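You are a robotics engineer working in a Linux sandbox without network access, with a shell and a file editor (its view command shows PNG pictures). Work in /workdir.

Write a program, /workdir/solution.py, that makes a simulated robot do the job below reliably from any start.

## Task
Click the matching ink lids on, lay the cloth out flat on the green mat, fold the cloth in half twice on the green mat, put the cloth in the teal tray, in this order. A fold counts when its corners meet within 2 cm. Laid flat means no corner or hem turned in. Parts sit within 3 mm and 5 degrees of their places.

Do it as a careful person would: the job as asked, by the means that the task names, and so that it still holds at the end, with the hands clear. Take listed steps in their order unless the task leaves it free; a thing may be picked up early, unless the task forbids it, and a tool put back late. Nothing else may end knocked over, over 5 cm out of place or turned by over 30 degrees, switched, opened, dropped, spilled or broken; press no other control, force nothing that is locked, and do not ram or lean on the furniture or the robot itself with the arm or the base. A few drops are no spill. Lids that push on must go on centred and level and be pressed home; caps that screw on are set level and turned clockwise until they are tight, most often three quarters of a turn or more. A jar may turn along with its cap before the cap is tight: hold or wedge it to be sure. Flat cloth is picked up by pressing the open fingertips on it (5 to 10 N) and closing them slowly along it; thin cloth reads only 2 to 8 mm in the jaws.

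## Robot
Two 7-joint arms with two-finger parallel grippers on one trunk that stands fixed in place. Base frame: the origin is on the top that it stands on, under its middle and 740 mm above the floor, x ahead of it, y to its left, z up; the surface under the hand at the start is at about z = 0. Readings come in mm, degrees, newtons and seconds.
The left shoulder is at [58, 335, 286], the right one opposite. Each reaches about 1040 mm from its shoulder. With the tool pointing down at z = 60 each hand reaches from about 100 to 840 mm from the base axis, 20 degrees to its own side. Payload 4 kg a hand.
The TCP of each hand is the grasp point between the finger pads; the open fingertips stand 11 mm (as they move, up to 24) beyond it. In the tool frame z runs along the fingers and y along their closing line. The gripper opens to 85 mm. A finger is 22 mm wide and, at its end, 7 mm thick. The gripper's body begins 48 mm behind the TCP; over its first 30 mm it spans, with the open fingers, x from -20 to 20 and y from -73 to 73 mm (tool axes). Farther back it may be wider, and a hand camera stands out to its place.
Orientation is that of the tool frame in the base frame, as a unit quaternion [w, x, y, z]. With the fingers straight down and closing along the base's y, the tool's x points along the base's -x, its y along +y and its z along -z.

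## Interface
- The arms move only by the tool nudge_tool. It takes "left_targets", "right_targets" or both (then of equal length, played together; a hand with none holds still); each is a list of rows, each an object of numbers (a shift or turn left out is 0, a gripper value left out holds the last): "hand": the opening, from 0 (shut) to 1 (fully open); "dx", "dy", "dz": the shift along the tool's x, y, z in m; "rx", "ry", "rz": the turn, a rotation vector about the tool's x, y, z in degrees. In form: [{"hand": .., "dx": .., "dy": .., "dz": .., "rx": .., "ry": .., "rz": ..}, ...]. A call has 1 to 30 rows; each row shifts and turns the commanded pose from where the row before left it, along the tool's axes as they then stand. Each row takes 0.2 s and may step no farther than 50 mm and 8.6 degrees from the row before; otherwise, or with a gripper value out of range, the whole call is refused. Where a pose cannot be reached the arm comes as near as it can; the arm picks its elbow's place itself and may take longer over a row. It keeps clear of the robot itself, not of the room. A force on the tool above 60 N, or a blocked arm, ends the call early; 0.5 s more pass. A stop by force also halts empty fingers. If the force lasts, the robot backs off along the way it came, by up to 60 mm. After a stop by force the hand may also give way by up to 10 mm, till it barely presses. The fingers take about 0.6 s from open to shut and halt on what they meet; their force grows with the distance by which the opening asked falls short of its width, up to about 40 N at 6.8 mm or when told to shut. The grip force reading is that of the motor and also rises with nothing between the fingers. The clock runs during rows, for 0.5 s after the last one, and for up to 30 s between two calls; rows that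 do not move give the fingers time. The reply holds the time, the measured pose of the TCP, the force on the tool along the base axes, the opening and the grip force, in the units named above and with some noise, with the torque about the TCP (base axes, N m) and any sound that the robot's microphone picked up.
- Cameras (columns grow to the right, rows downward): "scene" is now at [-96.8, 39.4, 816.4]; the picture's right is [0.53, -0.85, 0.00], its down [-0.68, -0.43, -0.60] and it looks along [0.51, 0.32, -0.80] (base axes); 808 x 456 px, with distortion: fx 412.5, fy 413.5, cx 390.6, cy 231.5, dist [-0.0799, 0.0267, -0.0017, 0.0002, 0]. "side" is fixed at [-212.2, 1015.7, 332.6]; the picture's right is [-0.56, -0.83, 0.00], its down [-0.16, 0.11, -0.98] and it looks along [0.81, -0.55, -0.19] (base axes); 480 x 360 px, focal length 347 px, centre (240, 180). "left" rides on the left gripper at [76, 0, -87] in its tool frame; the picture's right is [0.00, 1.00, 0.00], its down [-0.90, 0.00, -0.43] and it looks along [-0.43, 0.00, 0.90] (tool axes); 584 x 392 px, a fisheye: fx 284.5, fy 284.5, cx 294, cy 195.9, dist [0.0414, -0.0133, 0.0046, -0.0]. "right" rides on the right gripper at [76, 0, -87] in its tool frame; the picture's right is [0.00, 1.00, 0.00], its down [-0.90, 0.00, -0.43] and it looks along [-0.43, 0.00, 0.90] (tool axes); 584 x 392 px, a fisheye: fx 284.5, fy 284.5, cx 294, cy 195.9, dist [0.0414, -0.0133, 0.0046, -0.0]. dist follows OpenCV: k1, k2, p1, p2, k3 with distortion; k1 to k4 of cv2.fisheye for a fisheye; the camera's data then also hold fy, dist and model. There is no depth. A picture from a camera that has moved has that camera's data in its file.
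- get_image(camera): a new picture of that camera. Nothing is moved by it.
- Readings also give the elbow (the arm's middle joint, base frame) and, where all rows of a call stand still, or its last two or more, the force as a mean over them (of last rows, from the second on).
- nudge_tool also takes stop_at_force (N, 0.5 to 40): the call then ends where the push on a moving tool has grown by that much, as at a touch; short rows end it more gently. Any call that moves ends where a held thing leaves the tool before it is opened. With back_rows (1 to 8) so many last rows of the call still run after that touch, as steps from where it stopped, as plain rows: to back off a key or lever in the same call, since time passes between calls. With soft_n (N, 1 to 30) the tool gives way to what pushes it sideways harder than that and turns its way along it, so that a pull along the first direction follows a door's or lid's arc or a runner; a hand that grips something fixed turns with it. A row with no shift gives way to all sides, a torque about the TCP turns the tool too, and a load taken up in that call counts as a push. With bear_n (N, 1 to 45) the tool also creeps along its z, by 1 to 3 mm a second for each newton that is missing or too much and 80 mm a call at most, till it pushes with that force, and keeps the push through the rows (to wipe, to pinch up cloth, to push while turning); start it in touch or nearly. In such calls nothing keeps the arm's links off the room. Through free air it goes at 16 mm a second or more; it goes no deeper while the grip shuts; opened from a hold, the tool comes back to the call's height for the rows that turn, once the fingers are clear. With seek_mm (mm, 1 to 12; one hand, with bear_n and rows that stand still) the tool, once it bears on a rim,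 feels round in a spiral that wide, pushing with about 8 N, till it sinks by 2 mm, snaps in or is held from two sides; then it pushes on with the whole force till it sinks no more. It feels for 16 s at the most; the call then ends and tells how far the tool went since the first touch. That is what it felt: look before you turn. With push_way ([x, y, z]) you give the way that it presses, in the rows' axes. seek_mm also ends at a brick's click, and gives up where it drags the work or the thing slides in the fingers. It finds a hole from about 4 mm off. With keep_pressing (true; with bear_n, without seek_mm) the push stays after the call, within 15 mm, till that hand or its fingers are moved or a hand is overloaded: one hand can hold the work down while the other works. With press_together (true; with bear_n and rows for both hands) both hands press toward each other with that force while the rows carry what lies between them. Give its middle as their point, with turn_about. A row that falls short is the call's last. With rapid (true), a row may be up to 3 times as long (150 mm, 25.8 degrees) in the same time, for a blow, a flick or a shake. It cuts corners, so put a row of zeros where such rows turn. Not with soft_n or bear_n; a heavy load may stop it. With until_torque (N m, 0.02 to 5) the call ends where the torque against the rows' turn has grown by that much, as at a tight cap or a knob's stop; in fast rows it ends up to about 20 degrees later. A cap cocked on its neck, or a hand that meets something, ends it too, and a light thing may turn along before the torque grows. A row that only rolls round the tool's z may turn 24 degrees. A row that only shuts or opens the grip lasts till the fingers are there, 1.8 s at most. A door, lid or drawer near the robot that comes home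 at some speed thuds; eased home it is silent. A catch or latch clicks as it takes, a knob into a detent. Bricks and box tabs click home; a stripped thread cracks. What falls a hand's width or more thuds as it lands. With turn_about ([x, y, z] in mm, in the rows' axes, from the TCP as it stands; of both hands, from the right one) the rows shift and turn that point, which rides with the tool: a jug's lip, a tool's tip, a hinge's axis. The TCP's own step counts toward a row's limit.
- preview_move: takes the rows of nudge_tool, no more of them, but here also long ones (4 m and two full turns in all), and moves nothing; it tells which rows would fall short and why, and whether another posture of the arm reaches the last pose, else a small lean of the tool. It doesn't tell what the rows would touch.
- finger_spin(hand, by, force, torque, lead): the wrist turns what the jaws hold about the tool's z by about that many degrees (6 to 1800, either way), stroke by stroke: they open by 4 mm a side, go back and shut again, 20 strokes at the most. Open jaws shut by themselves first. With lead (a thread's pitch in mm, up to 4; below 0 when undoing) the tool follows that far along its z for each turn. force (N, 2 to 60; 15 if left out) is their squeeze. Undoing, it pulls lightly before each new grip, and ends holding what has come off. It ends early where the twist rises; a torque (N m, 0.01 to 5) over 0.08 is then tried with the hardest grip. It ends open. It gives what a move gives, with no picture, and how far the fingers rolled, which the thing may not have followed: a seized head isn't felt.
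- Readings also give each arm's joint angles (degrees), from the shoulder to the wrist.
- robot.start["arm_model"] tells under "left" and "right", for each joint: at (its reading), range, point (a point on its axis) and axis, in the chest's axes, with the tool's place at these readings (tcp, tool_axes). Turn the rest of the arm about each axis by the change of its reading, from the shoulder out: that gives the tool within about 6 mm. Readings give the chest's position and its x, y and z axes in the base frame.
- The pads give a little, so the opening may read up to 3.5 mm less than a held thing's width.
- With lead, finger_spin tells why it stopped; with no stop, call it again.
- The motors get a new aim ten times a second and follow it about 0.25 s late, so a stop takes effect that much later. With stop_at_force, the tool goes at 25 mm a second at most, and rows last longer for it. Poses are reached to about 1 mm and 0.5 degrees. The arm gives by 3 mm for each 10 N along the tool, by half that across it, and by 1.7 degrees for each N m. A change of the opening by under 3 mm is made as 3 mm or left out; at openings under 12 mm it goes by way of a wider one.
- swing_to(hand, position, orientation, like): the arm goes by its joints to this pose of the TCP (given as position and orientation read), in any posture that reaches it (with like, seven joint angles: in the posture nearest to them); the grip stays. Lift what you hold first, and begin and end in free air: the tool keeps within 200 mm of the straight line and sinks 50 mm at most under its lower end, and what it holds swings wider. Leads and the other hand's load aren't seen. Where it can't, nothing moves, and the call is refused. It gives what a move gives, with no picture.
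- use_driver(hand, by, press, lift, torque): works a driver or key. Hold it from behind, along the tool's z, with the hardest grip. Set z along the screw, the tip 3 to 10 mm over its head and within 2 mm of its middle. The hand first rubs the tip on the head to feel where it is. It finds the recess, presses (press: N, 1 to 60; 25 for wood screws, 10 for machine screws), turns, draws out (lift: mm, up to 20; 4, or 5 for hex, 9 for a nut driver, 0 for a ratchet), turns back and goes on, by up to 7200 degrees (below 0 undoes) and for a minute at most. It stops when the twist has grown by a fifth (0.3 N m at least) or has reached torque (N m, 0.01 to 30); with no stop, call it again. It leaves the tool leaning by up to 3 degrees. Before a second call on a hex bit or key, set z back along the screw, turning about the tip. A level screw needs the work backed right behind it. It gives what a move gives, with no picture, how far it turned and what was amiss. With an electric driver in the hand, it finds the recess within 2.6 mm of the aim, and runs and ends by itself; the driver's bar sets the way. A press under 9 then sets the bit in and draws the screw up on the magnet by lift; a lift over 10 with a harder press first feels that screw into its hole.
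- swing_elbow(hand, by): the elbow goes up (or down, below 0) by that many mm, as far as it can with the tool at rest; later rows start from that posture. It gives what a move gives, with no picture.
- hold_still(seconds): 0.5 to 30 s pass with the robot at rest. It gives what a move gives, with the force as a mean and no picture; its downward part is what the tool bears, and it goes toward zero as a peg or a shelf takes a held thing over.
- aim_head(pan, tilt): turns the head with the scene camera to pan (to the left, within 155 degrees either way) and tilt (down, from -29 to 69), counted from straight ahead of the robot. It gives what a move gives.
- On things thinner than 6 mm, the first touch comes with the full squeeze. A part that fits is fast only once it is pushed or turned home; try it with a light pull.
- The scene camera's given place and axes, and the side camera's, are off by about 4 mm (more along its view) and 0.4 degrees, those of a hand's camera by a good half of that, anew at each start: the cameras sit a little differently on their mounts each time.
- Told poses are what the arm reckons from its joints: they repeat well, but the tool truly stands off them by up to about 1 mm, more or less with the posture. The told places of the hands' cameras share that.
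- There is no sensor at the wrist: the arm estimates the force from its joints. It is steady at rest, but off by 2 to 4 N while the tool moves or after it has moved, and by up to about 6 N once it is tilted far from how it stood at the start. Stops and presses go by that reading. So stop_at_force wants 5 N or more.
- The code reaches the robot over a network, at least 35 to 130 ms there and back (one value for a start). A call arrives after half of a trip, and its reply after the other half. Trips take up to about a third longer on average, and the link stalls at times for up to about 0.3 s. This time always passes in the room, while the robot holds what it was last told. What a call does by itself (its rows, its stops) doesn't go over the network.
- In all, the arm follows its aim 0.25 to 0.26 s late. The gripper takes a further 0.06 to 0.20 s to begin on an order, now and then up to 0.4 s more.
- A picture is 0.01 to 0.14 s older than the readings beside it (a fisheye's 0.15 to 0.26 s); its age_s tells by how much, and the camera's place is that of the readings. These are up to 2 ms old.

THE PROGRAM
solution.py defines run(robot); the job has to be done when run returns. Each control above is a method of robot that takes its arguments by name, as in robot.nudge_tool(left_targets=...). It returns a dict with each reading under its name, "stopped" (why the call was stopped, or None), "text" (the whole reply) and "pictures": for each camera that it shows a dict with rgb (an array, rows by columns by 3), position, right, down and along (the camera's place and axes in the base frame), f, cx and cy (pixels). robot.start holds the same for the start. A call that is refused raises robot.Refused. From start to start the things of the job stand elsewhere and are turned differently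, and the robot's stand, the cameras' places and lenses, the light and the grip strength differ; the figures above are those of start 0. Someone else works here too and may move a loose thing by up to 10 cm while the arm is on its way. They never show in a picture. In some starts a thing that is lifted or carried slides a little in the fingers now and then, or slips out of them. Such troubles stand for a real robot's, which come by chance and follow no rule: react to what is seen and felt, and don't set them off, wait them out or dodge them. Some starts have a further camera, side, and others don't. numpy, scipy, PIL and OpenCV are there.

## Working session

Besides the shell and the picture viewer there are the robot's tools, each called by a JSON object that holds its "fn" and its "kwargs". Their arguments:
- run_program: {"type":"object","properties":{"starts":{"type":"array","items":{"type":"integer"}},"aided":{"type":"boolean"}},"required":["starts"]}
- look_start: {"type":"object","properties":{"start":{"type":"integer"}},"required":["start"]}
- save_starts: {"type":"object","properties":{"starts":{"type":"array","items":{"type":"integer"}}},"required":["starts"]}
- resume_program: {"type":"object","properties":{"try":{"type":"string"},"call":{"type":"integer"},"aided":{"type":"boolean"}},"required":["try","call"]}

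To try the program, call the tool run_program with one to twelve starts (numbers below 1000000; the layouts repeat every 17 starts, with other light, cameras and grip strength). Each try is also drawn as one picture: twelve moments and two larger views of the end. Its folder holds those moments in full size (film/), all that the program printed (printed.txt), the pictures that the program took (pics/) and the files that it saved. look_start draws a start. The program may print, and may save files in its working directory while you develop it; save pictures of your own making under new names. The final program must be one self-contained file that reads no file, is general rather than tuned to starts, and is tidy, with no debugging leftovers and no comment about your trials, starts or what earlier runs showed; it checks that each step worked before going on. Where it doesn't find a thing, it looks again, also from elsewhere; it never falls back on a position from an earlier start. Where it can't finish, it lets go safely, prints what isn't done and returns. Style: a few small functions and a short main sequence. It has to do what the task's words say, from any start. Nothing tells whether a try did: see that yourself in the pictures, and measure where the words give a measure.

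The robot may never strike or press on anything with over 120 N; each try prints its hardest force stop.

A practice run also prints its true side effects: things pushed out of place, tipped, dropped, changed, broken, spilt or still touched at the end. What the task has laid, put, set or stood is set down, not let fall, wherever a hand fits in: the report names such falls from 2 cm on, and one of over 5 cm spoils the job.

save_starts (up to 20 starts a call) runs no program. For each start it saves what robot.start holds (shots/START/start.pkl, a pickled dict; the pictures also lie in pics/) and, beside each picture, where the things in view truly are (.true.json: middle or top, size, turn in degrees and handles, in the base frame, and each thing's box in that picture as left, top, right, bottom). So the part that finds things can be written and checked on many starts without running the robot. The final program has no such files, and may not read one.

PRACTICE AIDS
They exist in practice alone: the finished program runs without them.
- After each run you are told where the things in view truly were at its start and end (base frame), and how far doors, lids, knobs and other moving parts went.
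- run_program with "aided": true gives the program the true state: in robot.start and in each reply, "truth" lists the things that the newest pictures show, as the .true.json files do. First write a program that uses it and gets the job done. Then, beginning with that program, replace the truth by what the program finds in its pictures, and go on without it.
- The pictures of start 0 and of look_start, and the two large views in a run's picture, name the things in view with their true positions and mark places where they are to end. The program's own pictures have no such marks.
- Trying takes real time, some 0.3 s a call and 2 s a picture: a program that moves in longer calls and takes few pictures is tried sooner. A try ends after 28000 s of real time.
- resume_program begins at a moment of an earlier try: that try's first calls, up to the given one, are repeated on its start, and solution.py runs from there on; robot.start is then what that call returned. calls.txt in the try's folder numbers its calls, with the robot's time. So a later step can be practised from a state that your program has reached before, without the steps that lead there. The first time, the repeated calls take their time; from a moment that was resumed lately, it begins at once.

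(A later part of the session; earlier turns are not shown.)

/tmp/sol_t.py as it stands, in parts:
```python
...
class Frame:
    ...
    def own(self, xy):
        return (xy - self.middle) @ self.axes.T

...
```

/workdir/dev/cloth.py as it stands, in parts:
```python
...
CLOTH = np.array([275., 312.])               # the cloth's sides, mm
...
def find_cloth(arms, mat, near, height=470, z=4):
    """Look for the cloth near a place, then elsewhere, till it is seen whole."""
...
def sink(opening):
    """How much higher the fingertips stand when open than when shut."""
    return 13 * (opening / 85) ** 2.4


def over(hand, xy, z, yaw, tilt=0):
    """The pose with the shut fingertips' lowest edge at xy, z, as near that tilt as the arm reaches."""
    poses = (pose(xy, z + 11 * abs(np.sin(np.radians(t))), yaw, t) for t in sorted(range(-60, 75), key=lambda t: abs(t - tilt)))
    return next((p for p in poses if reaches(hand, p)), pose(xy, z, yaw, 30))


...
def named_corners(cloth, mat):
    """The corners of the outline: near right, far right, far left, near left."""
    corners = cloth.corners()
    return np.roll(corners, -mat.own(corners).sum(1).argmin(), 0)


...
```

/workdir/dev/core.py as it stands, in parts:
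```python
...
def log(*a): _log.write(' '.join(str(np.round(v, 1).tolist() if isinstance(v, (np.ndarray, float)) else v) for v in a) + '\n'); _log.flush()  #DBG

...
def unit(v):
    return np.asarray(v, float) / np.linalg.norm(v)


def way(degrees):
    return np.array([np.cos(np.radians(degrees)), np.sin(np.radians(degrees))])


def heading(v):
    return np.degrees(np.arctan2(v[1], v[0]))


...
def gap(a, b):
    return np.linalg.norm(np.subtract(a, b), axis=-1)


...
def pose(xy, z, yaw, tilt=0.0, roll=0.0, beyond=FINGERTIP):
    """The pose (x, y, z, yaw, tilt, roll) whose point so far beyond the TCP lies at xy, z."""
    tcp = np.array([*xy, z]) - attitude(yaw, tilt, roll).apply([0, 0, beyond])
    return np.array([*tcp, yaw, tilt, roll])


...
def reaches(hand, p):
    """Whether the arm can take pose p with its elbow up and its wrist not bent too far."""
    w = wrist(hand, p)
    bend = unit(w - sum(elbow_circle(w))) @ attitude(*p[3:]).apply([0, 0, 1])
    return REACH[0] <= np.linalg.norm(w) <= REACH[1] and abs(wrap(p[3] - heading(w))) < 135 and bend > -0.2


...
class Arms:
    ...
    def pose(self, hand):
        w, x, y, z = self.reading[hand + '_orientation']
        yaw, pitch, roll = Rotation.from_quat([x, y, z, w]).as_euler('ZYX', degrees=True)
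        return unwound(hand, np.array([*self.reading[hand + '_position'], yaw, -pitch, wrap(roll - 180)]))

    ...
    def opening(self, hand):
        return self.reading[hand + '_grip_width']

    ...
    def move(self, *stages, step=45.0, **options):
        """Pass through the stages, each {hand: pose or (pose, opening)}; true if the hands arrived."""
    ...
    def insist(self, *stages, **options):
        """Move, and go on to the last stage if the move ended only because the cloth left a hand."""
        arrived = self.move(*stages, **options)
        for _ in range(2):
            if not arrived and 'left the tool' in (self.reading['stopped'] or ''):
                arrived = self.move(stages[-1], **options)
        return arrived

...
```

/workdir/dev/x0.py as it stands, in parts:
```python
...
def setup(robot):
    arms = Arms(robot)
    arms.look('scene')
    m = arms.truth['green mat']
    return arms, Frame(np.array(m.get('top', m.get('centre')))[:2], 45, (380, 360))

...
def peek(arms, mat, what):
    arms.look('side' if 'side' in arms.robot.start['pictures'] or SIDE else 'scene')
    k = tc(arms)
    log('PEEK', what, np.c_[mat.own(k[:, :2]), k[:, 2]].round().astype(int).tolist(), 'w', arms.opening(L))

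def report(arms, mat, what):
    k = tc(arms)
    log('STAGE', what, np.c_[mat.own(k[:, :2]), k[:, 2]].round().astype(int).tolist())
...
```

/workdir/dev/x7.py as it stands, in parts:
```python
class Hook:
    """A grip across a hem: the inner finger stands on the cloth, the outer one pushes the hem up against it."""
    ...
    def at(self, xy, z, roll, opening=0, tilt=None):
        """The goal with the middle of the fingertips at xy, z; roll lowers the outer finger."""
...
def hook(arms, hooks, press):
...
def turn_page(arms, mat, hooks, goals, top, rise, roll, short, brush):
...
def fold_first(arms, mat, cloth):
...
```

```bash
cd /workdir; cat dev/cloth.py
```

```text
# ---------------------------------------------------------------- looking round

CAMERA = (76, 0, -87)                        # a hand's camera, in the tool frame
PARKED = pose((330, -200), 220, 20)          # where the right hand waits
CLOTH = np.array([275., 312.])               # the cloth's sides, mm


def look_down(arms, xy, yaw, height):
    """A picture from the left hand's camera that has xy in the middle of its clear part."""
    for tilt in range(10, 60, 2):
        eye = np.r_[xy - height * np.tan(np.radians(tilt - 9.5)) * way(yaw), height]
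        p = np.r_[eye - attitude(yaw, tilt).apply(CAMERA), yaw, tilt, 0]
        if reaches(L, p):
            break
    arms.raise_elbows()
    arms.insist({L: (p, 85), R: (PARKED, 85)})
    return arms.look(L)


def find_green(arms, name, z, sides):
    """Find the mat or the tray from afar, then measure it from above."""
    for aside in (0, 120, -120):
        far = look_down(arms, way(45) * 850 + way(135) * aside, 45, 450)
        for picture in (far, None):
            rough = green_thing(picture or arms.look('scene'), (750, 600), z, sides)
            close = rough and green_thing(look_down(arms, rough.middle, rough.yaw, 470), rough.middle, z, sides)
            if close:
                return close
    raise Trouble(f'the {name} cannot be found')


def find_cloth(arms, mat, near, height=470, z=4):
    """Look for the cloth near a place, then elsewhere, till it is seen whole."""
    for xy in (near, mat.middle, mat.at(-300, -130), mat.at(0, -230), mat.at(-500, -100)):
        for _ in range(2):
            view = View(look_down(arms, xy, mat.yaw, height), xy, 300, z, 1.5)
            mask = cloth_mask(view, mat)
            if mask is None:
                break
            cloth = Cloth(view, mask)
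            log('   cloth', mat.own(cloth.middle), f'{100 * cloth.area / CLOTH.prod():.0f}', cloth.whole, mat.own(cloth.corners()))  #DBG
            if cloth.whole and gap(cloth.middle, xy) < 120:
                return cloth
            xy, height = cloth.middle, 500
    raise Trouble('the cloth cannot be found')


# ---------------------------------------------------------------- the block of ink pads

def find_block(arms, near):
    for aside in (0, 60, -60):
        ink = ink_things(look_down(arms, near + aside * way(135), 45, 400), LID_ON_PAD[1][1])
        if ink:
            return Frame(ink.middle, ink.yaw, BLOCK)
    raise Trouble('the block of ink pads cannot be found')


def move_block(arms, block, goal):
    """Take the block by its long sides and set it down with its middle at goal, turned as it was."""
    for _ in range(4):
        yaw = 20 + wrap(block.yaw - 20, 180)
        tilt = min(over(L, xy, 0, yaw)[4] for xy in (block.middle, goal))
        at = lambda xy, z, opening: (over(L, xy, z - sink(opening), yaw, tilt), opening)
        arms.go(L, at(block.middle, 70, 85))
        if arms.go(L, at(block.middle, 40, 85)) and arms.go(L, at(block.middle, 4, 85), step=5, stop_at_force=10):
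            arms.go(L, at(block.middle, 3, 58), at(block.middle, 3, 58))
            arms.go(L, (arms.aim[L], 0))
            held = arms.aim[L]
            shift = np.r_[goal - block.middle, 0, 0, 0, 0]
            if abs(arms.opening(L) - BLOCK[1]) < 6:
                arms.go(L, held + [0, 0, 8, 0, 0, 0], held + shift + [0, 0, 8, 0, 0, 0], step=20)
                arms.go(L, raised(arms.aim[L] - [0, 0, 11, 0, 0, 0], 0), step=2, stop_at_force=10)
        arms.go(L, (arms.aim[L], 85))
        arms.go(L, raised(arms.aim[L], 100))
        block = find_block(arms, goal)
        if gap(block.middle, goal) < 12:
            return block
    raise Trouble('the block of ink pads could not be moved')


def clear_mat(arms, mat, block, cloth):
    """If the block stands on the mat, set it beside it; returns where the block is then."""
    if mat.outside(rectangle(block.middle, block.yaw, *BLOCK)).min() > 5:
        return block
    spots = [mat.at(-mat.size[0] / 2 - a, b) for a in (125, 165) for b in (80, 110, 50)]
    return move_block(arms, block, max(spots, key=lambda xy: min(Frame(xy, block.yaw, BLOCK).outside(cloth.outline).min(), 50)))


# ---------------------------------------------------------------- handling cloth

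WALL = -325                                  # the hands stay to the left of this, in the mat's axes


def sink(opening):
    """How much higher the fingertips stand when open than when shut."""
    return 13 * (opening / 85) ** 2.4


def over(hand, xy, z, yaw, tilt=0):
    """The pose with the shut fingertips' lowest edge at xy, z, as near that tilt as the arm reaches."""
    poses = (pose(xy, z + 11 * abs(np.sin(np.radians(t))), yaw, t) for t in sorted(range(-60, 75), key=lambda t: abs(t - tilt)))
    return next((p for p in poses if reaches(hand, p)), pose(xy, z, yaw, 30))


class Grip:
    """The fingertips of one hand on the cloth: where, with which yaw and tilt, and from which opening."""

    def __init__(self, hand, xy, yaw, tilt=0, opening=50, floor=2):
        self.hand, self.xy, self.yaw, self.opening, self.floor = hand, xy, yaw, opening, floor
        self.tilt = over(hand, xy, floor - 10, yaw, tilt)[4]

    def at(self, z, opening=0, shift=0):
        """The goal that has the fingertips so high above the floor, and shifted so far."""
        return over(self.hand, self.xy + shift, self.floor + z - sink(opening), self.yaw, self.tilt), opening

    def closing(self, share):
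        return self.at(-2, share * self.opening if share > 0.25 else 0)


def pinch(arms, grips):
    """Press the open fingertips on the cloth and close them along it; true if all hands hold cloth."""
    at = lambda z: {g.hand: g.at(z, g.opening) for g in grips}
    if arms.halted(at(110), at(50)) or arms.halted(at(14), at(-2), step=25):
        return False
    arms.move(*({g.hand: g.closing(share) for g in grips} for share in np.linspace(0.9, 0.1, 9)))
    log('GRIP', [(arms.opening(g.hand), g.tilt) for g in grips])  #DBG
    return holds_cloth(arms, grips)


def holds_cloth(arms, grips):
    return all(1 < arms.opening(g.hand) < 20 for g in grips)


def unpinch(arms, grips):
    """Undo a pinch: press down, open the fingertips along the cloth and lift them."""
    stages = [{g.hand: g.closing(share) for g in grips} for share in np.linspace(0.3, 1, 8)]
    if not arms.halted({g.hand: g.at(-2) for g in grips}, step=15):
        arms.insist(stages[0])
        arms.move(*stages[1:])
    let_go(arms, [g.hand for g in grips], grips[0].opening)


def let_go(arms, hands, opening):
    arms.insist({hand: (arms.aim[hand], opening) for hand in hands})
    arms.insist({hand: raised(arms.aim[hand], 130) for hand in hands}, step=30)


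def drag(arms, mat, strokes):
    """Slide the cloth under the shut fingertips; strokes has a start and a shift for each hand used."""
    grips = {}
    for hand, (start, shift) in strokes.items():
        yaw = mat.yaw if len(strokes) > 1 else heading(start - SHOULDER[hand][:2])
        grips[Grip(hand, start, yaw, over(hand, start + shift, -4, yaw)[4], floor=0)] = shift
    at = lambda share, z: {g.hand: g.at(z + 2 * (mat.outside(g.xy + share * shift) < 5), 0, share * shift) for g, shift in grips.items()}
    if not (arms.halted(at(0, 110), at(0, 45)) or arms.halted(at(0, 8), at(0, -0.5), step=20)):
        arms.move(*(at(share, -0.5) for share in (0.25, 0.5, 0.75, 1)), step=10)
    arms.insist({hand: raised(arms.aim[hand], 80) for hand in strokes})


# ---------------------------------------------------------------- laying the cloth out

def off_block(xy, yaw, block):
    """The place nearest xy at which the open fingers don't touch the block."""
    while block.outside(rectangle(xy, yaw, 22, 66)).min() < 6:
        xy = xy + 2 * unit(xy - block.at(np.clip(block.own(xy)[0], -80, 80), 0))
    return xy


def facing(cloth, mat, ends):
    """The way that a side of the cloth faces, as the nearest of the mat's own axes."""
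    out = way(heading(ends[1] - ends[0]) + 90)
    a, b = mat.axes @ out * np.sign(out @ (np.mean(ends, 0) - cloth.middle))
    return np.array([np.sign(a), 0] if abs(a) > abs(b) else [0, np.sign(b)])


def clear_grip(mat, block, hand, xy, yaw, tilt):
    """A grip near xy that keeps the fingers off the block and the wrist off the wall."""
    a, b = mat.own(off_block(xy, yaw, block))
    xy = mat.at(a, max(b, WALL))
    for turn in np.linspace(wrap(yaw - mat.yaw), 0, 10):
        grip = Grip(hand, xy, mat.yaw + turn, tilt, P['opening'], 2 * (mat.outside(xy) < 0))
        if mat.own((wrist(hand, grip.at(0)[0]) + SHOULDER[hand])[:2])[1] > WALL - 1:
            break
    return grip


def spread(arms, mat, block, ends, out, span):
    """Take the cloth at the ends of a side, let it hang and draw it out flat the way that side faces.

    A side that runs along the mat is drawn across the mat; one that runs across it, along the free table beside it.
    """
    along = np.abs(out[::-1])
    ends = dict(zip((R, L), sorted(ends, key=lambda xy: mat.own(xy) @ along)))
    turn = wrap(heading(ends[L] - ends[R]) - heading(along @ mat.axes))
    lane = np.clip(mat.own(rectangle(block.middle, block.yaw, *BLOCK))[:, 1].min() - 175, -180, -140)
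    finish = {(0, 1): (span / 2 - 140, 175), (0, -1): (span / 2 - 140, -190), (-1, 0): (-520, lane), (1, 0): (-230, lane)}[tuple(out)]
    place = lambda hand, back, span: mat.at(*(finish - back * out + (1 if hand == L else -1) * span / 2 * along))
    yaws = {R: mat.yaw, L: mat.yaw + 45 * along[1]}
    tilts = {hand: over(hand, place(hand, 0, span), -10, yaws[hand], 15 * along[0])[4] for hand in yaws}
    grips = [clear_grip(mat, block, hand, xy, yaws[hand] + turn, min(tilts[hand], P['tilt'])) for hand, xy in ends.items()]
    hang = lambda back, z, span: {hand: over(hand, place(hand, back, span), z, yaws[hand], tilts[hand]) for hand in yaws}
    if not pinch(arms, grips):
        return let_go(arms, yaws, 50)
    slack = min(max(gap(*ends.values()), 170), span)
    apart = (slack - gap(*ends.values())) / 2 * unit(ends[L] - ends[R])
    arms.move({g.hand: g.at(130, 0, apart if g.hand == L else -apart) for g in grips}, step=35)
    arms.insist(hang(200, 325, slack), hang(320, 325, slack), step=35)
    if not arms.move(hang(320, 325, span), step=4, stop_at_force=7):
        span = gap(arms.tip(L), arms.tip(R)) - 25
    log('SPAN', span)  #DBG
    arms.raise_elbows()
    arms.insist(hang(300, 270, span), hang(90, 55, span), hang(0, 12, span), step=30)
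    unpinch(arms, [Grip(hand, place(hand, 0, span), yaws[hand], tilts[hand], P['release'], 2 * (out[1] > 0)) for hand in yaws])


def best_side(cloth, mat, last):
    """The side to take next: with square corners, in reach, and not the one that was just held."""
    corners = cloth.corners()

    def merit(ends):
        out = facing(cloth, mat, ends)
        reach = min(over(R, xy, -10, mat.yaw)[4] for xy in ends) <= 55 and mat.own(ends)[:, 1].min() > WALL - 30
        worth = sum(map(cloth.squareness, ends)) + 0.15 * abs(out[1]) - 0.3 * (out @ last > 0) + 2 * reach
        log('   side', out, np.array([cloth.squareness(e) * 100 for e in ends]), gap(*ends), round(worth, 2))  #DBG
        return worth

    return max((corners[[i - 1, i]] for i in range(4)), key=merit)


def flat_frame(cloth, mat):
    """The rectangle that the cloth would cover if its straight hems stayed where they are."""
    def misfit(p):
        outside = Frame(p[:2], p[2], size).outside(cloth.outline[::3])
        return np.sum(np.maximum(outside - 2, 0) / 3 - 1 / (1 + (outside / 4) ** 2))

    around = Frame.round(cloth.outline, mat.yaw)
    size = CLOTH if around.size[0] < 296 else CLOTH[::-1]
    fits = [optimize.minimize(misfit, np.r_[around.at(*(size - around.size) / 2 * sign), around.yaw], method='Powell')
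            for sign in product((-1, 1), repeat=2)]
    best = min(fits, key=lambda fit: fit.fun).x
    return Frame(best[:2], best[2], size)


def flaws(cloth, frame):
    """Where the outline falls short of the flat cloth's: by how much, the place and the way out; worst first."""
    found = []
    for a, b in product((-1, 0, 1), repeat=2):
        if a or b:
            ideal, outward = frame.at(*frame.size / 2 * (a, b)), unit(np.array([a, b]) @ frame.axes)
            edge = cloth.outline[gap(cloth.outline, ideal).argmin()]
            found.append(((ideal - edge) @ outward - 3 * abs(a * b), edge, outward))
    return sorted(found, key=lambda flaw: -flaw[0])


def lies_flat(cloth):
    """Whether the outline is four straight hems of their full lengths."""
    corners = cloth.corners()
    sides = gap(corners, np.roll(corners, 1, 0))
    short = min((np.tile(size, 2) - sides).max() for size in (CLOTH, CLOTH[::-1]))
    bent = max(abs(cv2.pointPolygonTest(np.float32(corners), tuple(map(float, xy)), True)) for xy in cloth.outline[::3])
    log('   flat?', sides, short, bent)  #DBG
    return short < 11 and bent < 8


def pull_onto_mat(arms, mat, cloth, frame):
    """Pull the cloth to the middle of the mat by the side that faces that way; a hem tucked under behind rolls out."""
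    a, b = -mat.own(frame.middle) - (10, 0)
    if abs(b) > 0.7 * abs(a):
        side = np.sign(b)
        goal = Frame(mat.at(-10, 0), mat.yaw, frame.size)
        places = {hand: (frame.size / 2 - 18) * (end, side) for hand, end in ((R, -1), (L, 1))}
        tips = {hand: cloth.outline[gap(cloth.outline, frame.at(*place * 1.2)).argmin()] for hand, place in places.items()}
        drag(arms, mat, {hand: (cloth.within(tips[hand], 22), goal.at(*place) - frame.at(*place)) for hand, place in places.items()})
    else:
        edge = cloth.outline[gap(cloth.outline, frame.at(np.sign(a) * frame.size[0] / 2, 0)).argmin()]
        drag(arms, mat, {L: (cloth.within(edge, 14), np.array([a, b]) @ mat.axes)})


def smooth(arms, mat, cloth):
    """Pull the cloth to its place and stroke out what falls short; returns it and whether it then lies flat on the mat."""
    worst = np.inf
    for _ in range(P['rounds']):
        if cloth.area < 0.62 * CLOTH.prod() or mat.outside(cloth.middle) > 0:
            break
        frame = flat_frame(cloth, mat)
        found = flaws(cloth, frame)
        log('FLAWS', mat.own(frame.middle), frame.yaw - mat.yaw, frame.size, [(round(f[0]), frame.own(frame.middle + f[2]).round().astype(int).tolist()) for f in found])  #DBG
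        flat = lies_flat(cloth)
        if flat and mat.outside(cloth.outline).max() < -7:
            return cloth, True
        if flat or gap(frame.middle, mat.at(-10, 0)) > 35:
            pull_onto_mat(arms, mat, cloth, frame)
        elif found[0][0] > worst - 2:
            break
        else:
            worst = found[0][0]
            for short, edge, outward in found[:2]:
                if short > max(5, worst / 2):
                    drag(arms, mat, {L: (edge - 14 * outward, (short + 6) * outward)})
        cloth = find_cloth(arms, mat, mat.middle)
    return cloth, False


def lay_flat(arms, mat, block, cloth):
    out = np.zeros(2)
    for _ in range(P['passes']):
        if cloth.area < 0.42 * CLOTH.prod():
            side = cloth.horns()
            ends, span = [cloth.within(end, 22) for end in side], 230
            out = facing(cloth, mat, side)
        else:
            side = best_side(cloth, mat, out)
            out = facing(cloth, mat, side)
            along = unit(side[1] - side[0])
            inward = way(heading(along) + 90)
            ends = side + P['inset'] * inward + [18 * along, -18 * along]
            span = CLOTH[int(gap(*side) > 290)] - 36 - P['slack']
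        log('PASS', out, [mat.own(e).round().tolist() for e in ends])  #DBG
        spread(arms, mat, block, ends, out, span)
        cloth, flat = smooth(arms, mat, find_cloth(arms, mat, mat.at(-10, 50 * out[1]) if out[1] else mat.at(-390, -170)))
        if flat:
            return cloth
    raise Trouble('the cloth does not lie flat')


# ---------------------------------------------------------------- folding

def named_corners(cloth, mat):
    """The corners of the outline: near right, far right, far left, near left."""
    corners = cloth.corners()
    return np.roll(corners, -mat.own(corners).sum(1).argmin(), 0)


def fold_first(arms, mat, cloth):
    """Lift the cloth by the middles of its near and far hems, so that its halves hang, and lay them down as one."""
    c = named_corners(cloth, mat)
    near, far = (c[0] + c[3]) / 2, (c[1] + c[2]) / 2
    along, half = unit(far - near), CLOTH[int(gap(near, far) < 294)] / 2
    right = way(heading(along) - 90)
    grips = [Grip(R, near + 22 * along, heading(along)), Grip(L, far - 18 * along, heading(along))]
    at = lambda back, z, opening=0: {g.hand: g.at(z, opening, (110 - back) * right) for g in grips}
    if pinch(arms, grips):
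        arms.move(at(110, 60), at(half + 25, half + 28), step=30)
        arms.insist(at(half + 15, half - 3), at(40, 28), at(0, 6), step=20)
    let_go(arms, (L, R), 40)


def fold_second(arms, mat, strip):
    """Raise a ridge across the strip from its crease, hang the strip by that and lay its halves down as one."""
    frame = Frame.round(strip.outline, mat.yaw)
    crease = strip.outline[gap(strip.outline, frame.at(0, -frame.size[1] / 2)).argmin()]
    across, half = frame.axes[1], frame.size[0] / 2
    grip = Grip(L, frame.at(0, frame.own(crease)[1] + 2), frame.yaw - 90, opening=70, floor=3)
    if not pinch(arms, [grip]):
        return let_go(arms, [L], 50)
    gone = 0
    for lift, pull, down, opening, shift in P['walk']:
        lifted = lambda opening: grip.at(lift - 3, opening, (gone + pull) * across)
        lowered = lambda opening: grip.at(down - 3, opening, (gone + pull + shift) * across)
        arms.go(L, lifted(0), step=15)
        arms.insist({L: lifted(opening)})
        arms.go(L, lowered(opening), step=10)
        arms.go(L, lowered(0), lowered(0))
        log('GRIP', arms.opening(L))  #DBG
        gone += pull + shift
    arms.go(L, grip.at(80, 0, gone * across), grip.at(half + 45, 0, gone * across), step=30)
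    at = lambda b, z, opening=0: (over(L, mat.at(-10, b), z - sink(opening), mat.yaw), opening)
    arms.go(L, at(P['sweep'][0][0], half + 45), step=30)
    if 'side' in arms.robot.start['pictures']: arms.look('side')  #DBG
    arms.insist(*({L: at(b, z + (half - 137) * (z > 60))} for b, z in P['sweep']), step=20)
    b = P['sweep'][-1][0]
    arms.insist({L: at(b, 12, 30)})
    arms.go(L, at(b - 40, 14, 30), step=10)
    let_go(arms, [L], 30)
```

```bash
cd /workdir; cat dev/table.py dev/vision.py; cat dev/x0.py dev/x7.py; cat dev/build.sh
```

```text
# ---------------------------------------------------------------- mat, tray and cloth in pictures

class Frame:
    """A level rectangle. Its own axes: a along yaw, b to the left of that."""

    def __init__(self, middle, yaw, size):
        self.middle, self.yaw, self.size = np.asarray(middle, float), yaw, np.asarray(size, float)
        self.axes = np.array([way(yaw), way(yaw + 90)])

    @classmethod
    def round(cls, points, yaw):
        """The smallest rectangle round the points, its first axis within 45 degrees of yaw."""
        yaw += wrap(cv2.minAreaRect(np.float32(points))[2] - yaw, 90)
        own = points @ np.array([way(yaw), way(yaw + 90)]).T
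        low, high = own.min(0), own.max(0)
        return cls((low + high) / 2 @ np.array([way(yaw), way(yaw + 90)]), yaw, high - low)

    def at(self, a, b):
        return self.middle + np.array([a, b]) @ self.axes

    def own(self, xy):
        return (xy - self.middle) @ self.axes.T

    def outside(self, xy):
        """How far points lie outside the rectangle; below 0 within it."""
        return (np.abs(self.own(xy)) - self.size / 2).max(-1)


def green_thing(picture, near, z, sides):
    """The green or teal rectangle with sides in that range whose top is at height z, or None."""
    view = View(picture, near, 450, z, 2.0)
    green = view.seen & (view.redness < -0.1) & (view.blueness > 1.3 * view.redness)
    for least in (21, 3):
        for part in view.blobs(view.tidied(green, 5, least), 3e3, 2e5):
            frame = Frame.round(view.xy[part], heading(view.xy[part].mean(0)))
            if sides[0] < frame.size.min() and frame.size.max() < sides[1]:
                log('   green', frame.middle, frame.yaw, frame.size)  #DBG
                return frame


def cloth_mask(view, mat):
    """The largest pale patch on the table that has neither the wood's colour nor the mat's."""
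    a, b = np.moveaxis(mat.own(view.xy), 2, 0)
    table = view.seen & (b < mat.size[1] / 2 + 20) & (b > -400) & (a < 440)
    chroma = np.dstack([view.redness, view.blueness])
    wood = np.median(chroma[table & view.coloured('wood')], 0)
    green = table & (view.redness < -0.15)
    green = np.median(chroma[green], 0) if green.sum() > 500 else wood - (0.6, -0.2)
    pale = table & (view.blueness > 0.6 * wood[1]) & (view.redness > 0.4 * green[0]) & (view.redness < wood[0] + 0.1)
    core = view.blobs(view.tidied(pale & (view.blueness < 0.15), 1, 25), 3000, 2e5)
    if not core:
        return None
    off = gap(chroma, np.median(chroma[core[0]], 0))
    mask = table & (off < np.minimum(0.6 * gap(chroma, wood), gap(chroma, green))) & (off < 0.3)
    labels, _ = ndimage.label(ndimage.binary_fill_holes(view.tidied(view.tidied(mask, 1, 5), 5, 9)))
    mask = labels == np.bincount(labels[core[0] & (labels > 0)], minlength=2).argmax()
    beyond = mat.outside(view.xy)
    return mask & (beyond < -4) if (mask & (beyond > 0)).sum() * view.grain ** 2 < 600 else mask


class Cloth:
    """The outline of the cloth as seen from above."""

    def __init__(self, view, mask):
        self.view, self.mask = view, mask
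        line = max(cv2.findContours(mask.astype(np.uint8), cv2.RETR_EXTERNAL, cv2.CHAIN_APPROX_NONE)[0], key=len)[:, 0]
        self.outline = view.xy[line[:, 1], line[:, 0]]
        self.middle, self.area = view.xy[mask].mean(0), mask.sum() * view.grain ** 2
        self.whole = not (ndimage.binary_dilation(mask, iterations=3) & ~ndimage.binary_erosion(view.seen)).any()

    def within(self, tip, depth):
        """The place on the cloth so far in from a tip of its outline."""
        near = self.view.xy[self.mask & (gap(self.view.xy, tip) < 45)]
        return tip + depth * unit(near.mean(0) - tip)

    def squareness(self, tip):
        """How well the outline at a tip matches a square corner, from 0 to 1."""
        inward = heading(self.within(tip, 1) - tip)
        rays = self.view.xy - (tip - 3 * way(inward))
        near = np.linalg.norm(rays, axis=2) < 70
        wedge = (rays @ way(inward - 45) > 0) & (rays @ way(inward + 45) > 0)
        return (near & wedge & self.mask).sum() / (near & (wedge | self.mask)).sum()

    def corners(self):
        """The four points of the outline that span most, counterclockwise."""
        hull = cv2.approxPolyDP(cv2.convexHull(np.float32(self.outline)), 2, True)[:, 0]
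        return np.array(max(combinations(hull, 4), key=lambda four: cv2.contourArea(np.array(four))), float)

    def horns(self):
        """The two tips on either side of the deepest bay of the outline."""
        ends = np.sort(cv2.convexHull(np.float32(self.outline), returnPoints=False)[:, 0])
        stretches = [self.outline.take(range(i, j + 1), 0, mode='wrap') for i, j in zip(ends, [*ends[1:], ends[0] + len(self.outline)])]
        depth = lambda s: np.abs((s - s[0]) @ way(heading(s[-1] - s[0]) + 90)).max()
        bay = max(stretches, key=lambda s: depth(s) + min(gap(s[0], s[-1]) - 130, 0))
        return bay[[0, -1]]


# ---------------------------------------------------------------- seeing

HUES = {'red': (-28, 28, 0.28), 'green': (-143, -100, 0.12), 'blue': (115, 185, 0.12),
        'mat': (-178, -143, 0.2), 'wood': (-100, -32, 0.17)}   # from, to, least saturation


def project(picture, points):
    """The pixels at which a picture shows these points; NaN for those behind the camera."""
    rays = np.asarray(points, float) - picture['position']
    x, y, z = (rays @ np.asarray(picture[axis]) for axis in ('right', 'down', 'along'))
    k = list(picture.get('dist', [0] * 5))
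    z = np.where(z > 1, z, np.nan)
    if picture.get('model') == 'fisheye':
        r = np.hypot(x, y) + 1e-9
        t = np.arctan2(r, z)
        scale = t * np.polyval([*k[3::-1], 1], t * t) / r
        u, v = x * scale, y * scale
    else:
        x, y = x / z, y / z
        r2 = np.where(x * x + y * y < 3, x * x + y * y, np.nan)
        scale = np.polyval([k[4], k[1], k[0], 1], r2)
        u = x * scale + 2 * k[2] * x * y + k[3] * (r2 + 2 * x * x)
        v = y * scale + 2 * k[3] * x * y + k[2] * (r2 + 2 * y * y)
    return picture['cx'] + picture['f'] * u, picture['cy'] + picture.get('fy', picture['f']) * v


class View:
    """A picture redrawn as a map of the level plane at height z, round a centre."""

    def __init__(self, picture, centre, half, z, grain=1.0):
        self.eye, self.z, self.grain = np.asarray(picture['position'], float), z, grain
        self.origin = np.asarray(centre[:2], float) - half
        ticks = np.arange(0, 2 * half, grain)
        self.xy = self.origin + np.dstack(np.meshgrid(ticks, ticks))
        u, v = project(picture, np.dstack([self.xy, np.full(self.xy.shape[:2], z)]))
        u, v = (np.nan_to_num(c, nan=-9).astype(np.float32) for c in (u, v))
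        rgb = cv2.GaussianBlur(picture['rgb'].astype(np.float32), (0, 0), 0.6)
        self.rgb = cv2.remap(rgb, u, v, cv2.INTER_LINEAR)
        self.seen = (u > 1) & (v > 1) & (u < rgb.shape[1] - 2) & (v < rgb.shape[0] - 2)
        if picture.get('model') == 'fisheye':
            du, dv = (u - picture['cx']) / picture['f'], (v - picture['cy']) / picture['f']
            self.seen &= (np.hypot(du, dv) < 1.03) & ((dv < 0.11) | ((abs(du) < 0.28) & (dv < 0.5)))
        r, self.light, b = np.moveaxis(np.log(self.rgb + 4), 2, 0)
        self.redness, self.blueness = r - self.light, b - self.light

    def coloured(self, name):
        low, high, least = HUES[name]
        hue = np.degrees(np.arctan2(self.blueness, self.redness))
        return (self.seen & ((hue - low) % 360 < high - low) & (self.rgb.max(2) > 25)
                & (np.hypot(self.redness, self.blueness) > least))

    def disc(self, diameter):
        return cv2.getStructuringElement(cv2.MORPH_ELLIPSE, (int(diameter / self.grain) | 1,) * 2)

    def tidied(self, mask, bridge, least):
        """The mask without gaps under bridge mm and without parts thinner than least mm."""
        mask = cv2.morphologyEx(mask.astype(np.uint8), cv2.MORPH_CLOSE, self.disc(bridge))
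        return cv2.morphologyEx(mask, cv2.MORPH_OPEN, self.disc(least)) > 0

    def blobs(self, mask, smallest, largest):
        """The connected parts of a mask whose area in square mm is in the range, large ones first."""
        labels, count = ndimage.label(mask)
        areas = np.bincount(labels.ravel(), minlength=count + 1) * self.grain ** 2
        return [labels == i for i in np.argsort(-areas) if i and smallest <= areas[i] <= largest]

    def at(self, mask, xy):
        """The values of a map at these places."""
        col, line = np.moveaxis((np.asarray(xy) - self.origin) / self.grain, -1, 0)
        return ndimage.map_coordinates(mask.astype(np.float32), [np.atleast_1d(line), np.atleast_1d(col)], order=1)

    def drawn(self, xy, z):
        """Where the map shows a point that is at height z."""
        return self.eye[:2] + (xy - self.eye[:2]) * (self.eye[2] - self.z) / (self.eye[2] - z)

    def inside(self, points):
        """How far each place of the map lies within the hull of the points, in mm."""
        hull = cv2.convexHull(np.float32(points))[:, 0]
        sides = np.roll(hull, -1, 0) - hull
        inward = sides[:, ::-1] * [-1, 1] / (np.linalg.norm(sides, axis=1, keepdims=True) + 1e-9)
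        return (self.xy @ inward.T - (hull * inward).sum(1)).min(2)


def rectangle(centre, yaw, length, width):
    return np.array([centre + a * length / 2 * way(yaw) + b * width / 2 * way(yaw + 90)
                     for a, b in ((1, 1), (-1, 1), (-1, -1), (1, -1))])


P = {}
def setup(robot):
    arms = Arms(robot)
    arms.look('scene')
    m = arms.truth['green mat']
    return arms, Frame(np.array(m.get('top', m.get('centre')))[:2], 45, (380, 360))

def tc(arms):
    return np.array(arms.truth['cloth']['own_corners'], float)

def peek(arms, mat, what):
    arms.look('side' if 'side' in arms.robot.start['pictures'] or SIDE else 'scene')
    k = tc(arms)
    log('PEEK', what, np.c_[mat.own(k[:, :2]), k[:, 2]].round().astype(int).tolist(), 'w', arms.opening(L))

def report(arms, mat, what):
    k = tc(arms)
    log('STAGE', what, np.c_[mat.own(k[:, :2]), k[:, 2]].round().astype(int).tolist())
SIDE = True

class Hook:
    """A grip across a hem: the inner finger stands on the cloth, the outer one pushes the hem up against it."""

    def __init__(self, hand, hem, out, yaw, bite=40, below=2, layers=1):
        self.hand, self.out, self.yaw, self.bite, self.below, self.thick = hand, out, yaw, bite, below, 1.7 * layers
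        self.spot = hem - bite * out
        self.tilt = over(hand, self.spot + 25 * out, -10, yaw)[4]

    def closing(self, z, opening):
        roll = min(np.degrees(self.thick / (opening + 7)), 6)
        return self.at(self.spot + opening / 2 * self.out, self.below + self.thick / 2 + z, roll, opening, self.tilt)

    def at(self, xy, z, roll, opening=0, tilt=None):
        """The goal with the middle of the fingertips at xy, z; roll lowers the outer finger."""
        for tilt in [tilt] if tilt is not None else sorted(range(-60, 75), key=lambda t: abs(t - self.tilt)):
            p = pose(xy, z - sink(opening) + 11 * abs(np.sin(np.radians(tilt))), self.yaw, tilt, roll * np.sign(self.out @ way(self.yaw - 90)))
            if reaches(self.hand, p):
                break
        return p, opening if opening > 12 else 0


def hook(arms, hooks, press):
    at = lambda z, share=1: {h.hand: h.closing(z, share * (h.bite + 9)) for h in hooks}
    arms.move(at(110), at(50))
    arms.move(at(14), at(-press), step=25)
    log('NOTE', [arms.reading[h.hand + '_force'] for h in hooks])
    arms.move(*(at(-press, share) for share in np.linspace(0.9, 0, 10)))
    log('GRIP', [(arms.opening(h.hand), h.tilt) for h in hooks], [arms.reading[h.hand + '_force'] for h in hooks])


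def turn_page(arms, mat, hooks, goals, top, rise, roll, short, brush):
    ends = [goal + (h.bite + short) * h.out for h, goal in zip(hooks, goals)]
    arc = lambda t: {h.hand: h.at(h.spot + (end - h.spot) * (1 - np.cos(t)) / 2, top + rise * gap(end, h.spot) / 2 * np.sin(t), -roll * t / np.pi)
                     for h, end in zip(hooks, ends)}
    arms.move(*map(arc, np.linspace(0, np.pi, 17)[1:9]))
    peek(arms, mat, 'top')
    arms.move(*map(arc, np.linspace(0, np.pi, 17)[9:]))
    peek(arms, mat, 'end')
    at = lambda on, z, opening: {h.hand: h.at(end - on * h.out, z, -roll, opening) for h, end in zip(hooks, ends)}
    lift = 14 * np.sin(np.radians(roll))
    arms.insist(at(12, top + lift, 26))
    peek(arms, mat, 'open')
    arms.move(at(hooks[0].bite + 25, brush + lift, 26), step=8)
    arms.move(at(hooks[0].bite + 35, 90, 26))


def fold_first(arms, mat, cloth):
    c = named_corners(cloth, mat)
    along = unit(c[1] + c[2] - c[0] - c[3])
    right = way(heading(along) - 90)
    hooks = [Hook(R, c[0] + 18 * along, right, heading(along)), Hook(L, c[1] - 13 * along, right, heading(along))]
    hook(arms, hooks, 2.5)
    turn_page(arms, mat, hooks, [c[3] + 18 * along, c[2] - 13 * along], 14, 0.75, 0, 4, 14)


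def run(robot):
    arms, mat = setup(robot)
    cloth = find_cloth(arms, mat, mat.middle)
    fold_first(arms, mat, cloth)
    strip = find_cloth(arms, mat, mat.at(-10, 70), 400, 6)
    report(arms, mat, 'STRIP')
    peek(arms, mat, 'strip')
cd /workdir; cat dev/core.py dev/vision.py dev/lids.py dev/table.py dev/cloth.py "$@" > solution.py; python3 -m py_compile solution.py && wc -l solution.py
```

```bash
cd /workdir; cat dev/seq.py; cat dev/m1.py; python3 - <<'E'
s=open('dev/x7.py').read()
s=s[:s.index('def fold_first')]
s+='''def fold_first(arms, mat, cloth):
    c = named_corners(cloth, mat)
    along = unit(c[1] + c[2] - c[0] - c[3])
    right = way(heading(along) - 90)
    hooks = [Hook(R, c[0] + 18 * along, right, heading(along)), Hook(L, c[1] - 13 * along, right, heading(along))]
    hook(arms, hooks, 2.5)
    turn_page(arms, mat, hooks, [c[3] + 15 * along, c[2] - 10 * along], 14, 0.75, 0, 15, 19)


def fold_second(arms, mat, strip):
    c = named_corners(strip, mat)
    near, far = (c[0] + c[3]) / 2, (c[1] + c[2]) / 2
    along = unit(far - near)
    log('NOTE corners', mat.own(c))
    hooks = [Hook(L, far, along, heading(along) - 90, layers=2)]
    hook(arms, hooks, 2.5)
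    turn_page(arms, mat, hooks, [near], 18, 0.75, 0, 15, 25)


def run(robot):
    arms, mat = setup(robot)
    cloth = find_cloth(arms, mat, mat.middle)
    report(arms, mat, 'FLAT')
    fold_first(arms, mat, cloth)
    strip = find_cloth(arms, mat, mat.at(-10, 70), 400, 6)
    report(arms, mat, 'STRIP')
    fold_second(arms, mat, strip)
    packet = find_cloth(arms, mat, mat.at(-80, 70), 350, 8)
    report(arms, mat, 'PACKET')
    peek(arms, mat, 'packet')
'''
open('dev/x7.py','w').write(s)
E
bash dev/build.sh dev/x0.py dev/x7.py
```

```text
# python3 dev/seq.py SIZE run_dir... : all looks of resumed runs, cropped round the cloth; prints the PEEK/STAGE/GRIP lines
import pickle,cv2,numpy as np,sys,glob,re
sys.path.insert(0,'/workdir/dev'); from geo import project
from top import top
S=int(sys.argv[1]); rows=[]
def crop(f):
    pic,truth,_=pickle.load(open(f,'rb')); c=truth['cloth']
    if f.endswith('left.pkl'): return cv2.resize(top(f,170,340/S),(S,S))
    uv=project(pic,np.array(c['own_corners']+[c['centre']],float)); m=uv[-1]
    rr=max(np.abs(uv-m).max()*1.3,55); s=S/(2*rr)
    im=cv2.warpAffine(pic['rgb'][:,:,::-1],np.array([[s,0,S/2-s*m[0]],[0,s,S/2-s*m[1]]]),(S,S),flags=cv2.INTER_CUBIC)
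    for i,q in enumerate(uv[:4]):
        pt=tuple(((q-m)*s+S/2).astype(int).tolist()); cv2.circle(im,pt,2,(0,0,255),-1); cv2.putText(im,str(i),(pt[0]+4,pt[1]),0,0.45,(0,0,255),1)
    cv2.putText(im,f[5:8]+' '+f.split('look')[1][:-4],(4,14),0,0.45,(0,255,255),1); return im
n=1800//S
for r in sys.argv[2:]:
    d=glob.glob(f'runs/{r}*')[0]
    for l in open(d+'/log.txt'):
        if re.match('PEEK|STAGE|GRIP|FAILED|NOTE',l): print(l.rstrip().replace('np.float64',''))
        elif 'stopped in' in l or 'leant' in l: print(l[:8],l[l.index("['") if "['" in l else l.index('["'):][:170])
    ims=[crop(f) for f in sorted(glob.glob(d+'/look*')) if not f.endswith('001_scene.pkl')]
    ims+=[ims[0]*0]*(-len(ims)%n); rows+=[np.hstack(ims[i:i+n]) for i in range(0,len(ims),n)]
cv2.imwrite('/tmp/a.png',np.vstack(rows))


P = {}
def run(robot):
    arms = Arms(robot)
    pick = lambda *v: v[arms.rng.integers(len(v))]
    P.update(passes=4, rounds=6, inset=pick(15, 20), opening=pick(42, 50), slack=pick(12, 22), tilt=pick(20, 30), release=pick(50, 70),
             walk=[(45, 12, 25, 26, 30), (65, 10, pick(32, 38), 30, 36)],
             sweep=pick([(270, 95), (180, 90), (60, 50), (-50, 12)], [(190, 150), (170, 125), (40, 100), (-40, 40), (-80, 12)]))
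    log('PARAM', P)
    try:
        mat = find_green(arms, 'mat', 2, (300, 460))
        block = find_block(arms, mat.at(-260, 70))
        cloth = find_cloth(arms, mat, mat.at(-300, -130), 430, 8)
        block = clear_mat(arms, mat, block, cloth)
        cloth = lay_flat(arms, mat, block, cloth)
        log('STAGE FLAT')
        fold_first(arms, mat, cloth)
        strip = find_cloth(arms, mat, mat.at(-10, -40), 400, 6)
        log('STAGE STRIP')
        fold_second(arms, mat, strip)
        packet = find_cloth(arms, mat, mat.at(-10, 0), 300, 8)
        log('STAGE PACKET')
    except Trouble as t:
        log('FAILED', t)
1096 solution.py
```

{"fn": "resume_program", "kwargs": {"try": "038_start5", "call": 40, "aided": true}}

```text
start 5: the program ran to its end; ended at 147 s after 30 calls; force stops 0; side effects: none; picture: runs/046_start5/film.png
truly, at the start (base frame, mm): ink pad block middle [419.0, 309.0, 13.0], turned -136.0 degrees; red ink pad lid middle [306.0, 335.0, 8.0], turned 18.0 degrees; green ink pad lid middle [405.0, 440.0, 8.0], turned -148.0 degrees; blue ink pad lid middle [335.0, 404.0, 8.0], turned 142.0 degrees; cloth middle [570.0, 156.0, 17.0], its own corners [[628.0, 110.0, 1.0], [542.0, 54.0, 1.0], [456.0, 177.0, 9.0], [624.0, 246.0, 3.0]], 33% lying open; green mat top [677.0, 500.0, 2.0], turned -135.0 degrees; cloth tray top [885.0, 737.0, 4.0], turned -135.0 degrees
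truly, at the end (base frame, mm): ink pad block middle [419.0, 309.0, 13.0], turned -136.0 degrees; red ink pad lid middle [306.0, 335.0, 8.0], turned 18.0 degrees; green ink pad lid middle [405.0, 440.0, 8.0], turned -148.0 degrees; blue ink pad lid middle [335.0, 404.0, 8.0], turned 142.0 degrees; cloth middle [566.0, 491.0, 10.0], its own corners [[496.0, 457.0, 4.0], [515.0, 460.0, 7.0], [470.0, 497.0, 3.0], [550.0, 522.0, 21.0]], 24% lying open; green mat top [677.0, 500.0, 2.0], turned -135.0 degrees; cloth tray top [885.0, 737.0, 4.0], turned -135.0 degrees
```

```bash
cd /workdir; python3 dev/seq.py 300 046
```

```text
STAGE FLAT [[126, -170, 3], [-145, -166, 3], [-151, 148, 3], [124, 146, 4]]
NOTE [[-1.1, -2.9, 4.5], [-2.0, 4.3, 3.8]]
GRIP [(2.0, (34.0)), (2.3, (22.0))] [[3.2, -1.0, 2.7], [3.9, -0.2, 2.6]]
PEEK top [[128, -19, 81], [-137, -20, 79], [-148, 144, 3], [127, 140, 4]] w 2.3
PEEK end [[127, 88, 4], [-142, 81, 7], [-148, 144, 3], [127, 140, 4]] w 2.3
PEEK open [[124, 95, 6], [-139, 86, 10], [-148, 144, 3], [127, 140, 4]] w 26.4
STAGE STRIP [[126, 102, 7], [-139, 86, 10], [-148, 144, 3], [127, 140, 4]]
NOTE corners [[-151.1, 1.1], [130.0, 2.1], [130.0, 142.1], [-142.6, 147.4]]
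NOTE [[-2.3, 2.0, 7.6]]
GRIP [(5.9, (0.0))] [[-0.2, 3.9, 6.7]]
PEEK top [[-37, 86, 110], [-139, 86, 11], [-148, 144, 3], [34, 113, 64]] w 3.3
PEEK end [[-132, 83, 38], [-140, 86, 13], [-148, 144, 3], [-60, 122, 13]] w 3.3
PEEK open [[-156, 95, 20], [-143, 86, 8], [-148, 144, 3], [-63, 124, 15]] w 26.1
STAGE PACKET [[-158, 98, 4], [-143, 86, 7], [-148, 144, 3], [-74, 105, 21]]
PEEK packet [[-158, 98, 4], [-143, 86, 7], [-148, 144, 3], [-74, 105, 21]] w 85.1
```

View /tmp/a.png

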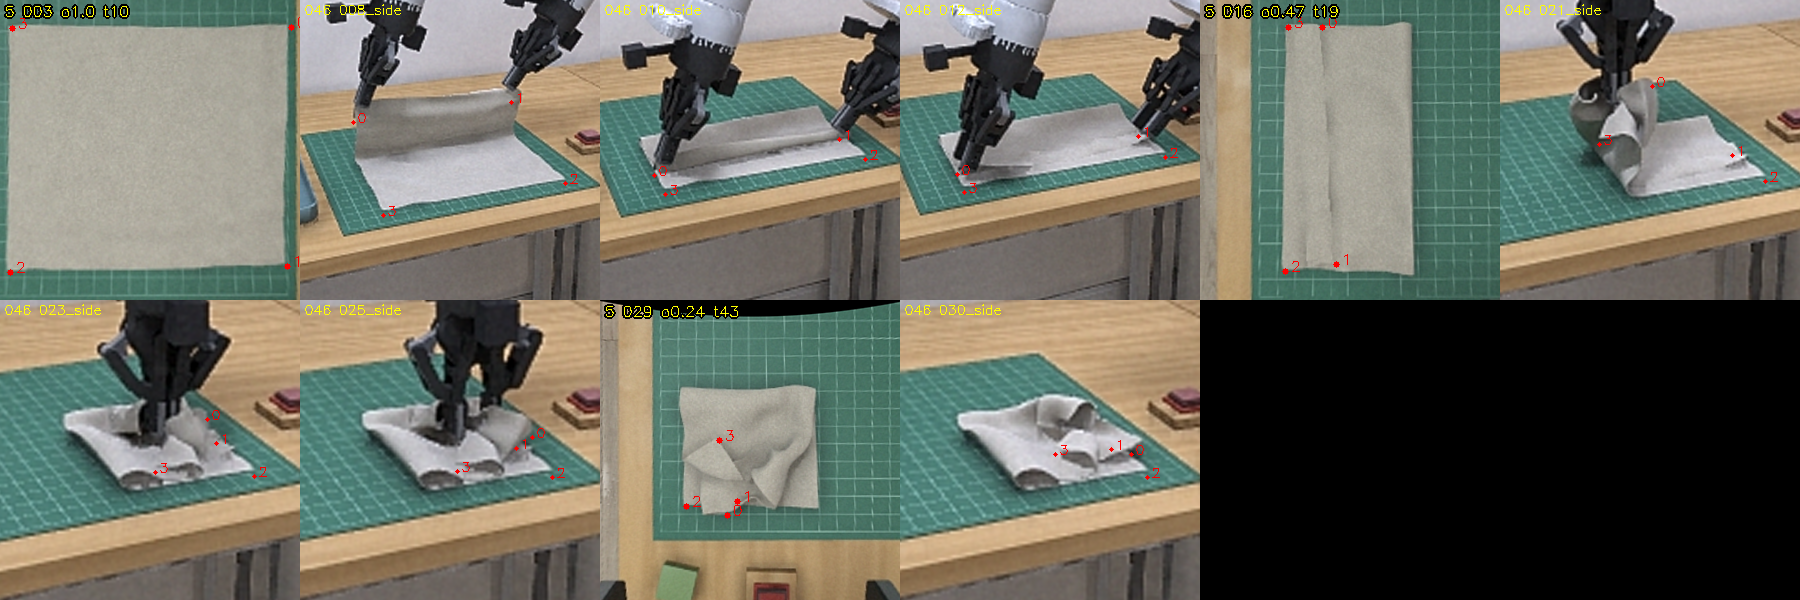

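```bash
cd /workdir; cat > dev/x8.py <<'E'

class Hook:
    """A grip across a hem: the inner finger stands on the cloth, the outer one pushes the hem up against it."""

    def __init__(self, hand, hem, out, yaw, bite=40, below=2, layers=1):
        self.hand, self.out, self.yaw, self.bite, self.below, self.thick = hand, out, yaw, bite, below, 1.7 * layers
        self.spot = hem - bite * out
        self.tilt = over(hand, self.spot + 25 * out, -10, yaw)[4]

    def closing(self, z, opening):
        roll = min(np.degrees(self.thick / (opening + 7)), 6)
        return self.at(self.spot + opening / 2 * self.out, self.below + self.thick / 2 + z, roll, opening, self.tilt)

    def at(self, xy, z, roll=0, opening=0, tilt=None):
        """The goal with the middle of the fingertips at xy, z; roll lowers the outer finger."""
        for tilt in [tilt] if tilt is not None else sorted(range(-60, 80), key=lambda t: abs(t - self.tilt)):
            p = pose(xy, z - sink(opening) + 11 * abs(np.sin(np.radians(tilt))), self.yaw, tilt, roll * np.sign(self.out @ way(self.yaw - 90)))
            if reaches(self.hand, p):
                break
        return p, opening if opening > 12 else 0


def hook(arms, hooks, press):
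    at = lambda z, share=1: {h.hand: h.closing(z, share * (h.bite + 9)) for h in hooks}
    arms.move(at(110), at(50))
    arms.move(at(14), at(-press), step=25)
    log('NOTE', [arms.reading[h.hand + '_force'] for h in hooks])
    arms.move(*(at(-press, share) for share in np.linspace(0.9, 0, 10)))
    log('GRIP', [(arms.opening(h.hand), h.tilt) for h in hooks], [arms.reading[h.hand + '_force'] for h in hooks])


def lay_over(arms, mat, hooks, ends, back, length, inset, top):
    """Hang the cloth, lay its lower half going back, and the held half over that; ends are where the grips end."""
    at = lambda x, z, opening=0: {h.hand: h.at(end + (x - inset) * back + opening / 2 * h.out, z, 0, opening) for h, end in zip(hooks, ends)}
    drop, half = length - inset, length / 2
    arms.move({h.hand: h.at(h.spot, 100) for h in hooks}, at(-25, drop + 35), step=30)
    peek(arms, mat, 'hang')
    arms.insist(at(-10, drop + 8), at(25, drop - 17), at(half + 10, drop - half), step=18)
    peek(arms, mat, 'lower')
    arms.insist(at(half - 25, drop - half - 10), at(inset + 30, top + 35), at(inset, top), step=18)
    peek(arms, mat, 'end')
    arms.insist(at(inset, top, 20))
    arms.move(*(at(inset, top, w) for w in (28, 36, 44, 52)))
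    peek(arms, mat, 'open')
    arms.move(at(inset, 90, 52))


def fold_first(arms, mat, cloth):
    c = named_corners(cloth, mat)
    along = unit(c[1] + c[2] - c[0] - c[3])
    right = way(heading(along) - 90)
    hooks = [Hook(R, c[0] + 13 * along, right, heading(along)), Hook(L, c[3] + 13 * along, -right, heading(along))]
    hook(arms, hooks, 2.5)
    span = gap(hooks[0].spot, hooks[1].spot)
    length = CLOTH[int(gap(c[0], c[1]) > 294)]
    lay_over(arms, mat, hooks, [mat.at(-165 + 13, -span / 2), mat.at(-165 + 13, span / 2)], mat.axes[0], length, 13, 6)


def fold_second(arms, mat, strip):
    c = named_corners(strip, mat)
    left = unit(c[2] + c[3] - c[0] - c[1])
    along = way(heading(left) - 90)
    log('NOTE corners', mat.own(c))
    hooks = [Hook(R, c[3] + 14 * along, left, heading(along), layers=2), Hook(L, c[2] - 14 * along, left, heading(along), layers=2)]
    hook(arms, hooks, 2.5)
    length = CLOTH[int(gap(c[0], c[3]) > 294)]
    lay_over(arms, mat, hooks, [h.spot - 30 * left for h in hooks], -left, length, 40, 12)


def run(robot):
    arms, mat = setup(robot)
    cloth = find_cloth(arms, mat, mat.middle)
    report(arms, mat, 'FLAT')
    fold_first(arms, mat, cloth)
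    strip = find_cloth(arms, mat, mat.at(-90, 0), 400, 6)
    report(arms, mat, 'STRIP')
    fold_second(arms, mat, strip)
    packet = find_cloth(arms, mat, mat.at(-90, 50), 350, 8)
    report(arms, mat, 'PACKET')
    peek(arms, mat, 'packet')
E
bash dev/build.sh dev/x0.py dev/x8.py
```

```text
1099 solution.py
```

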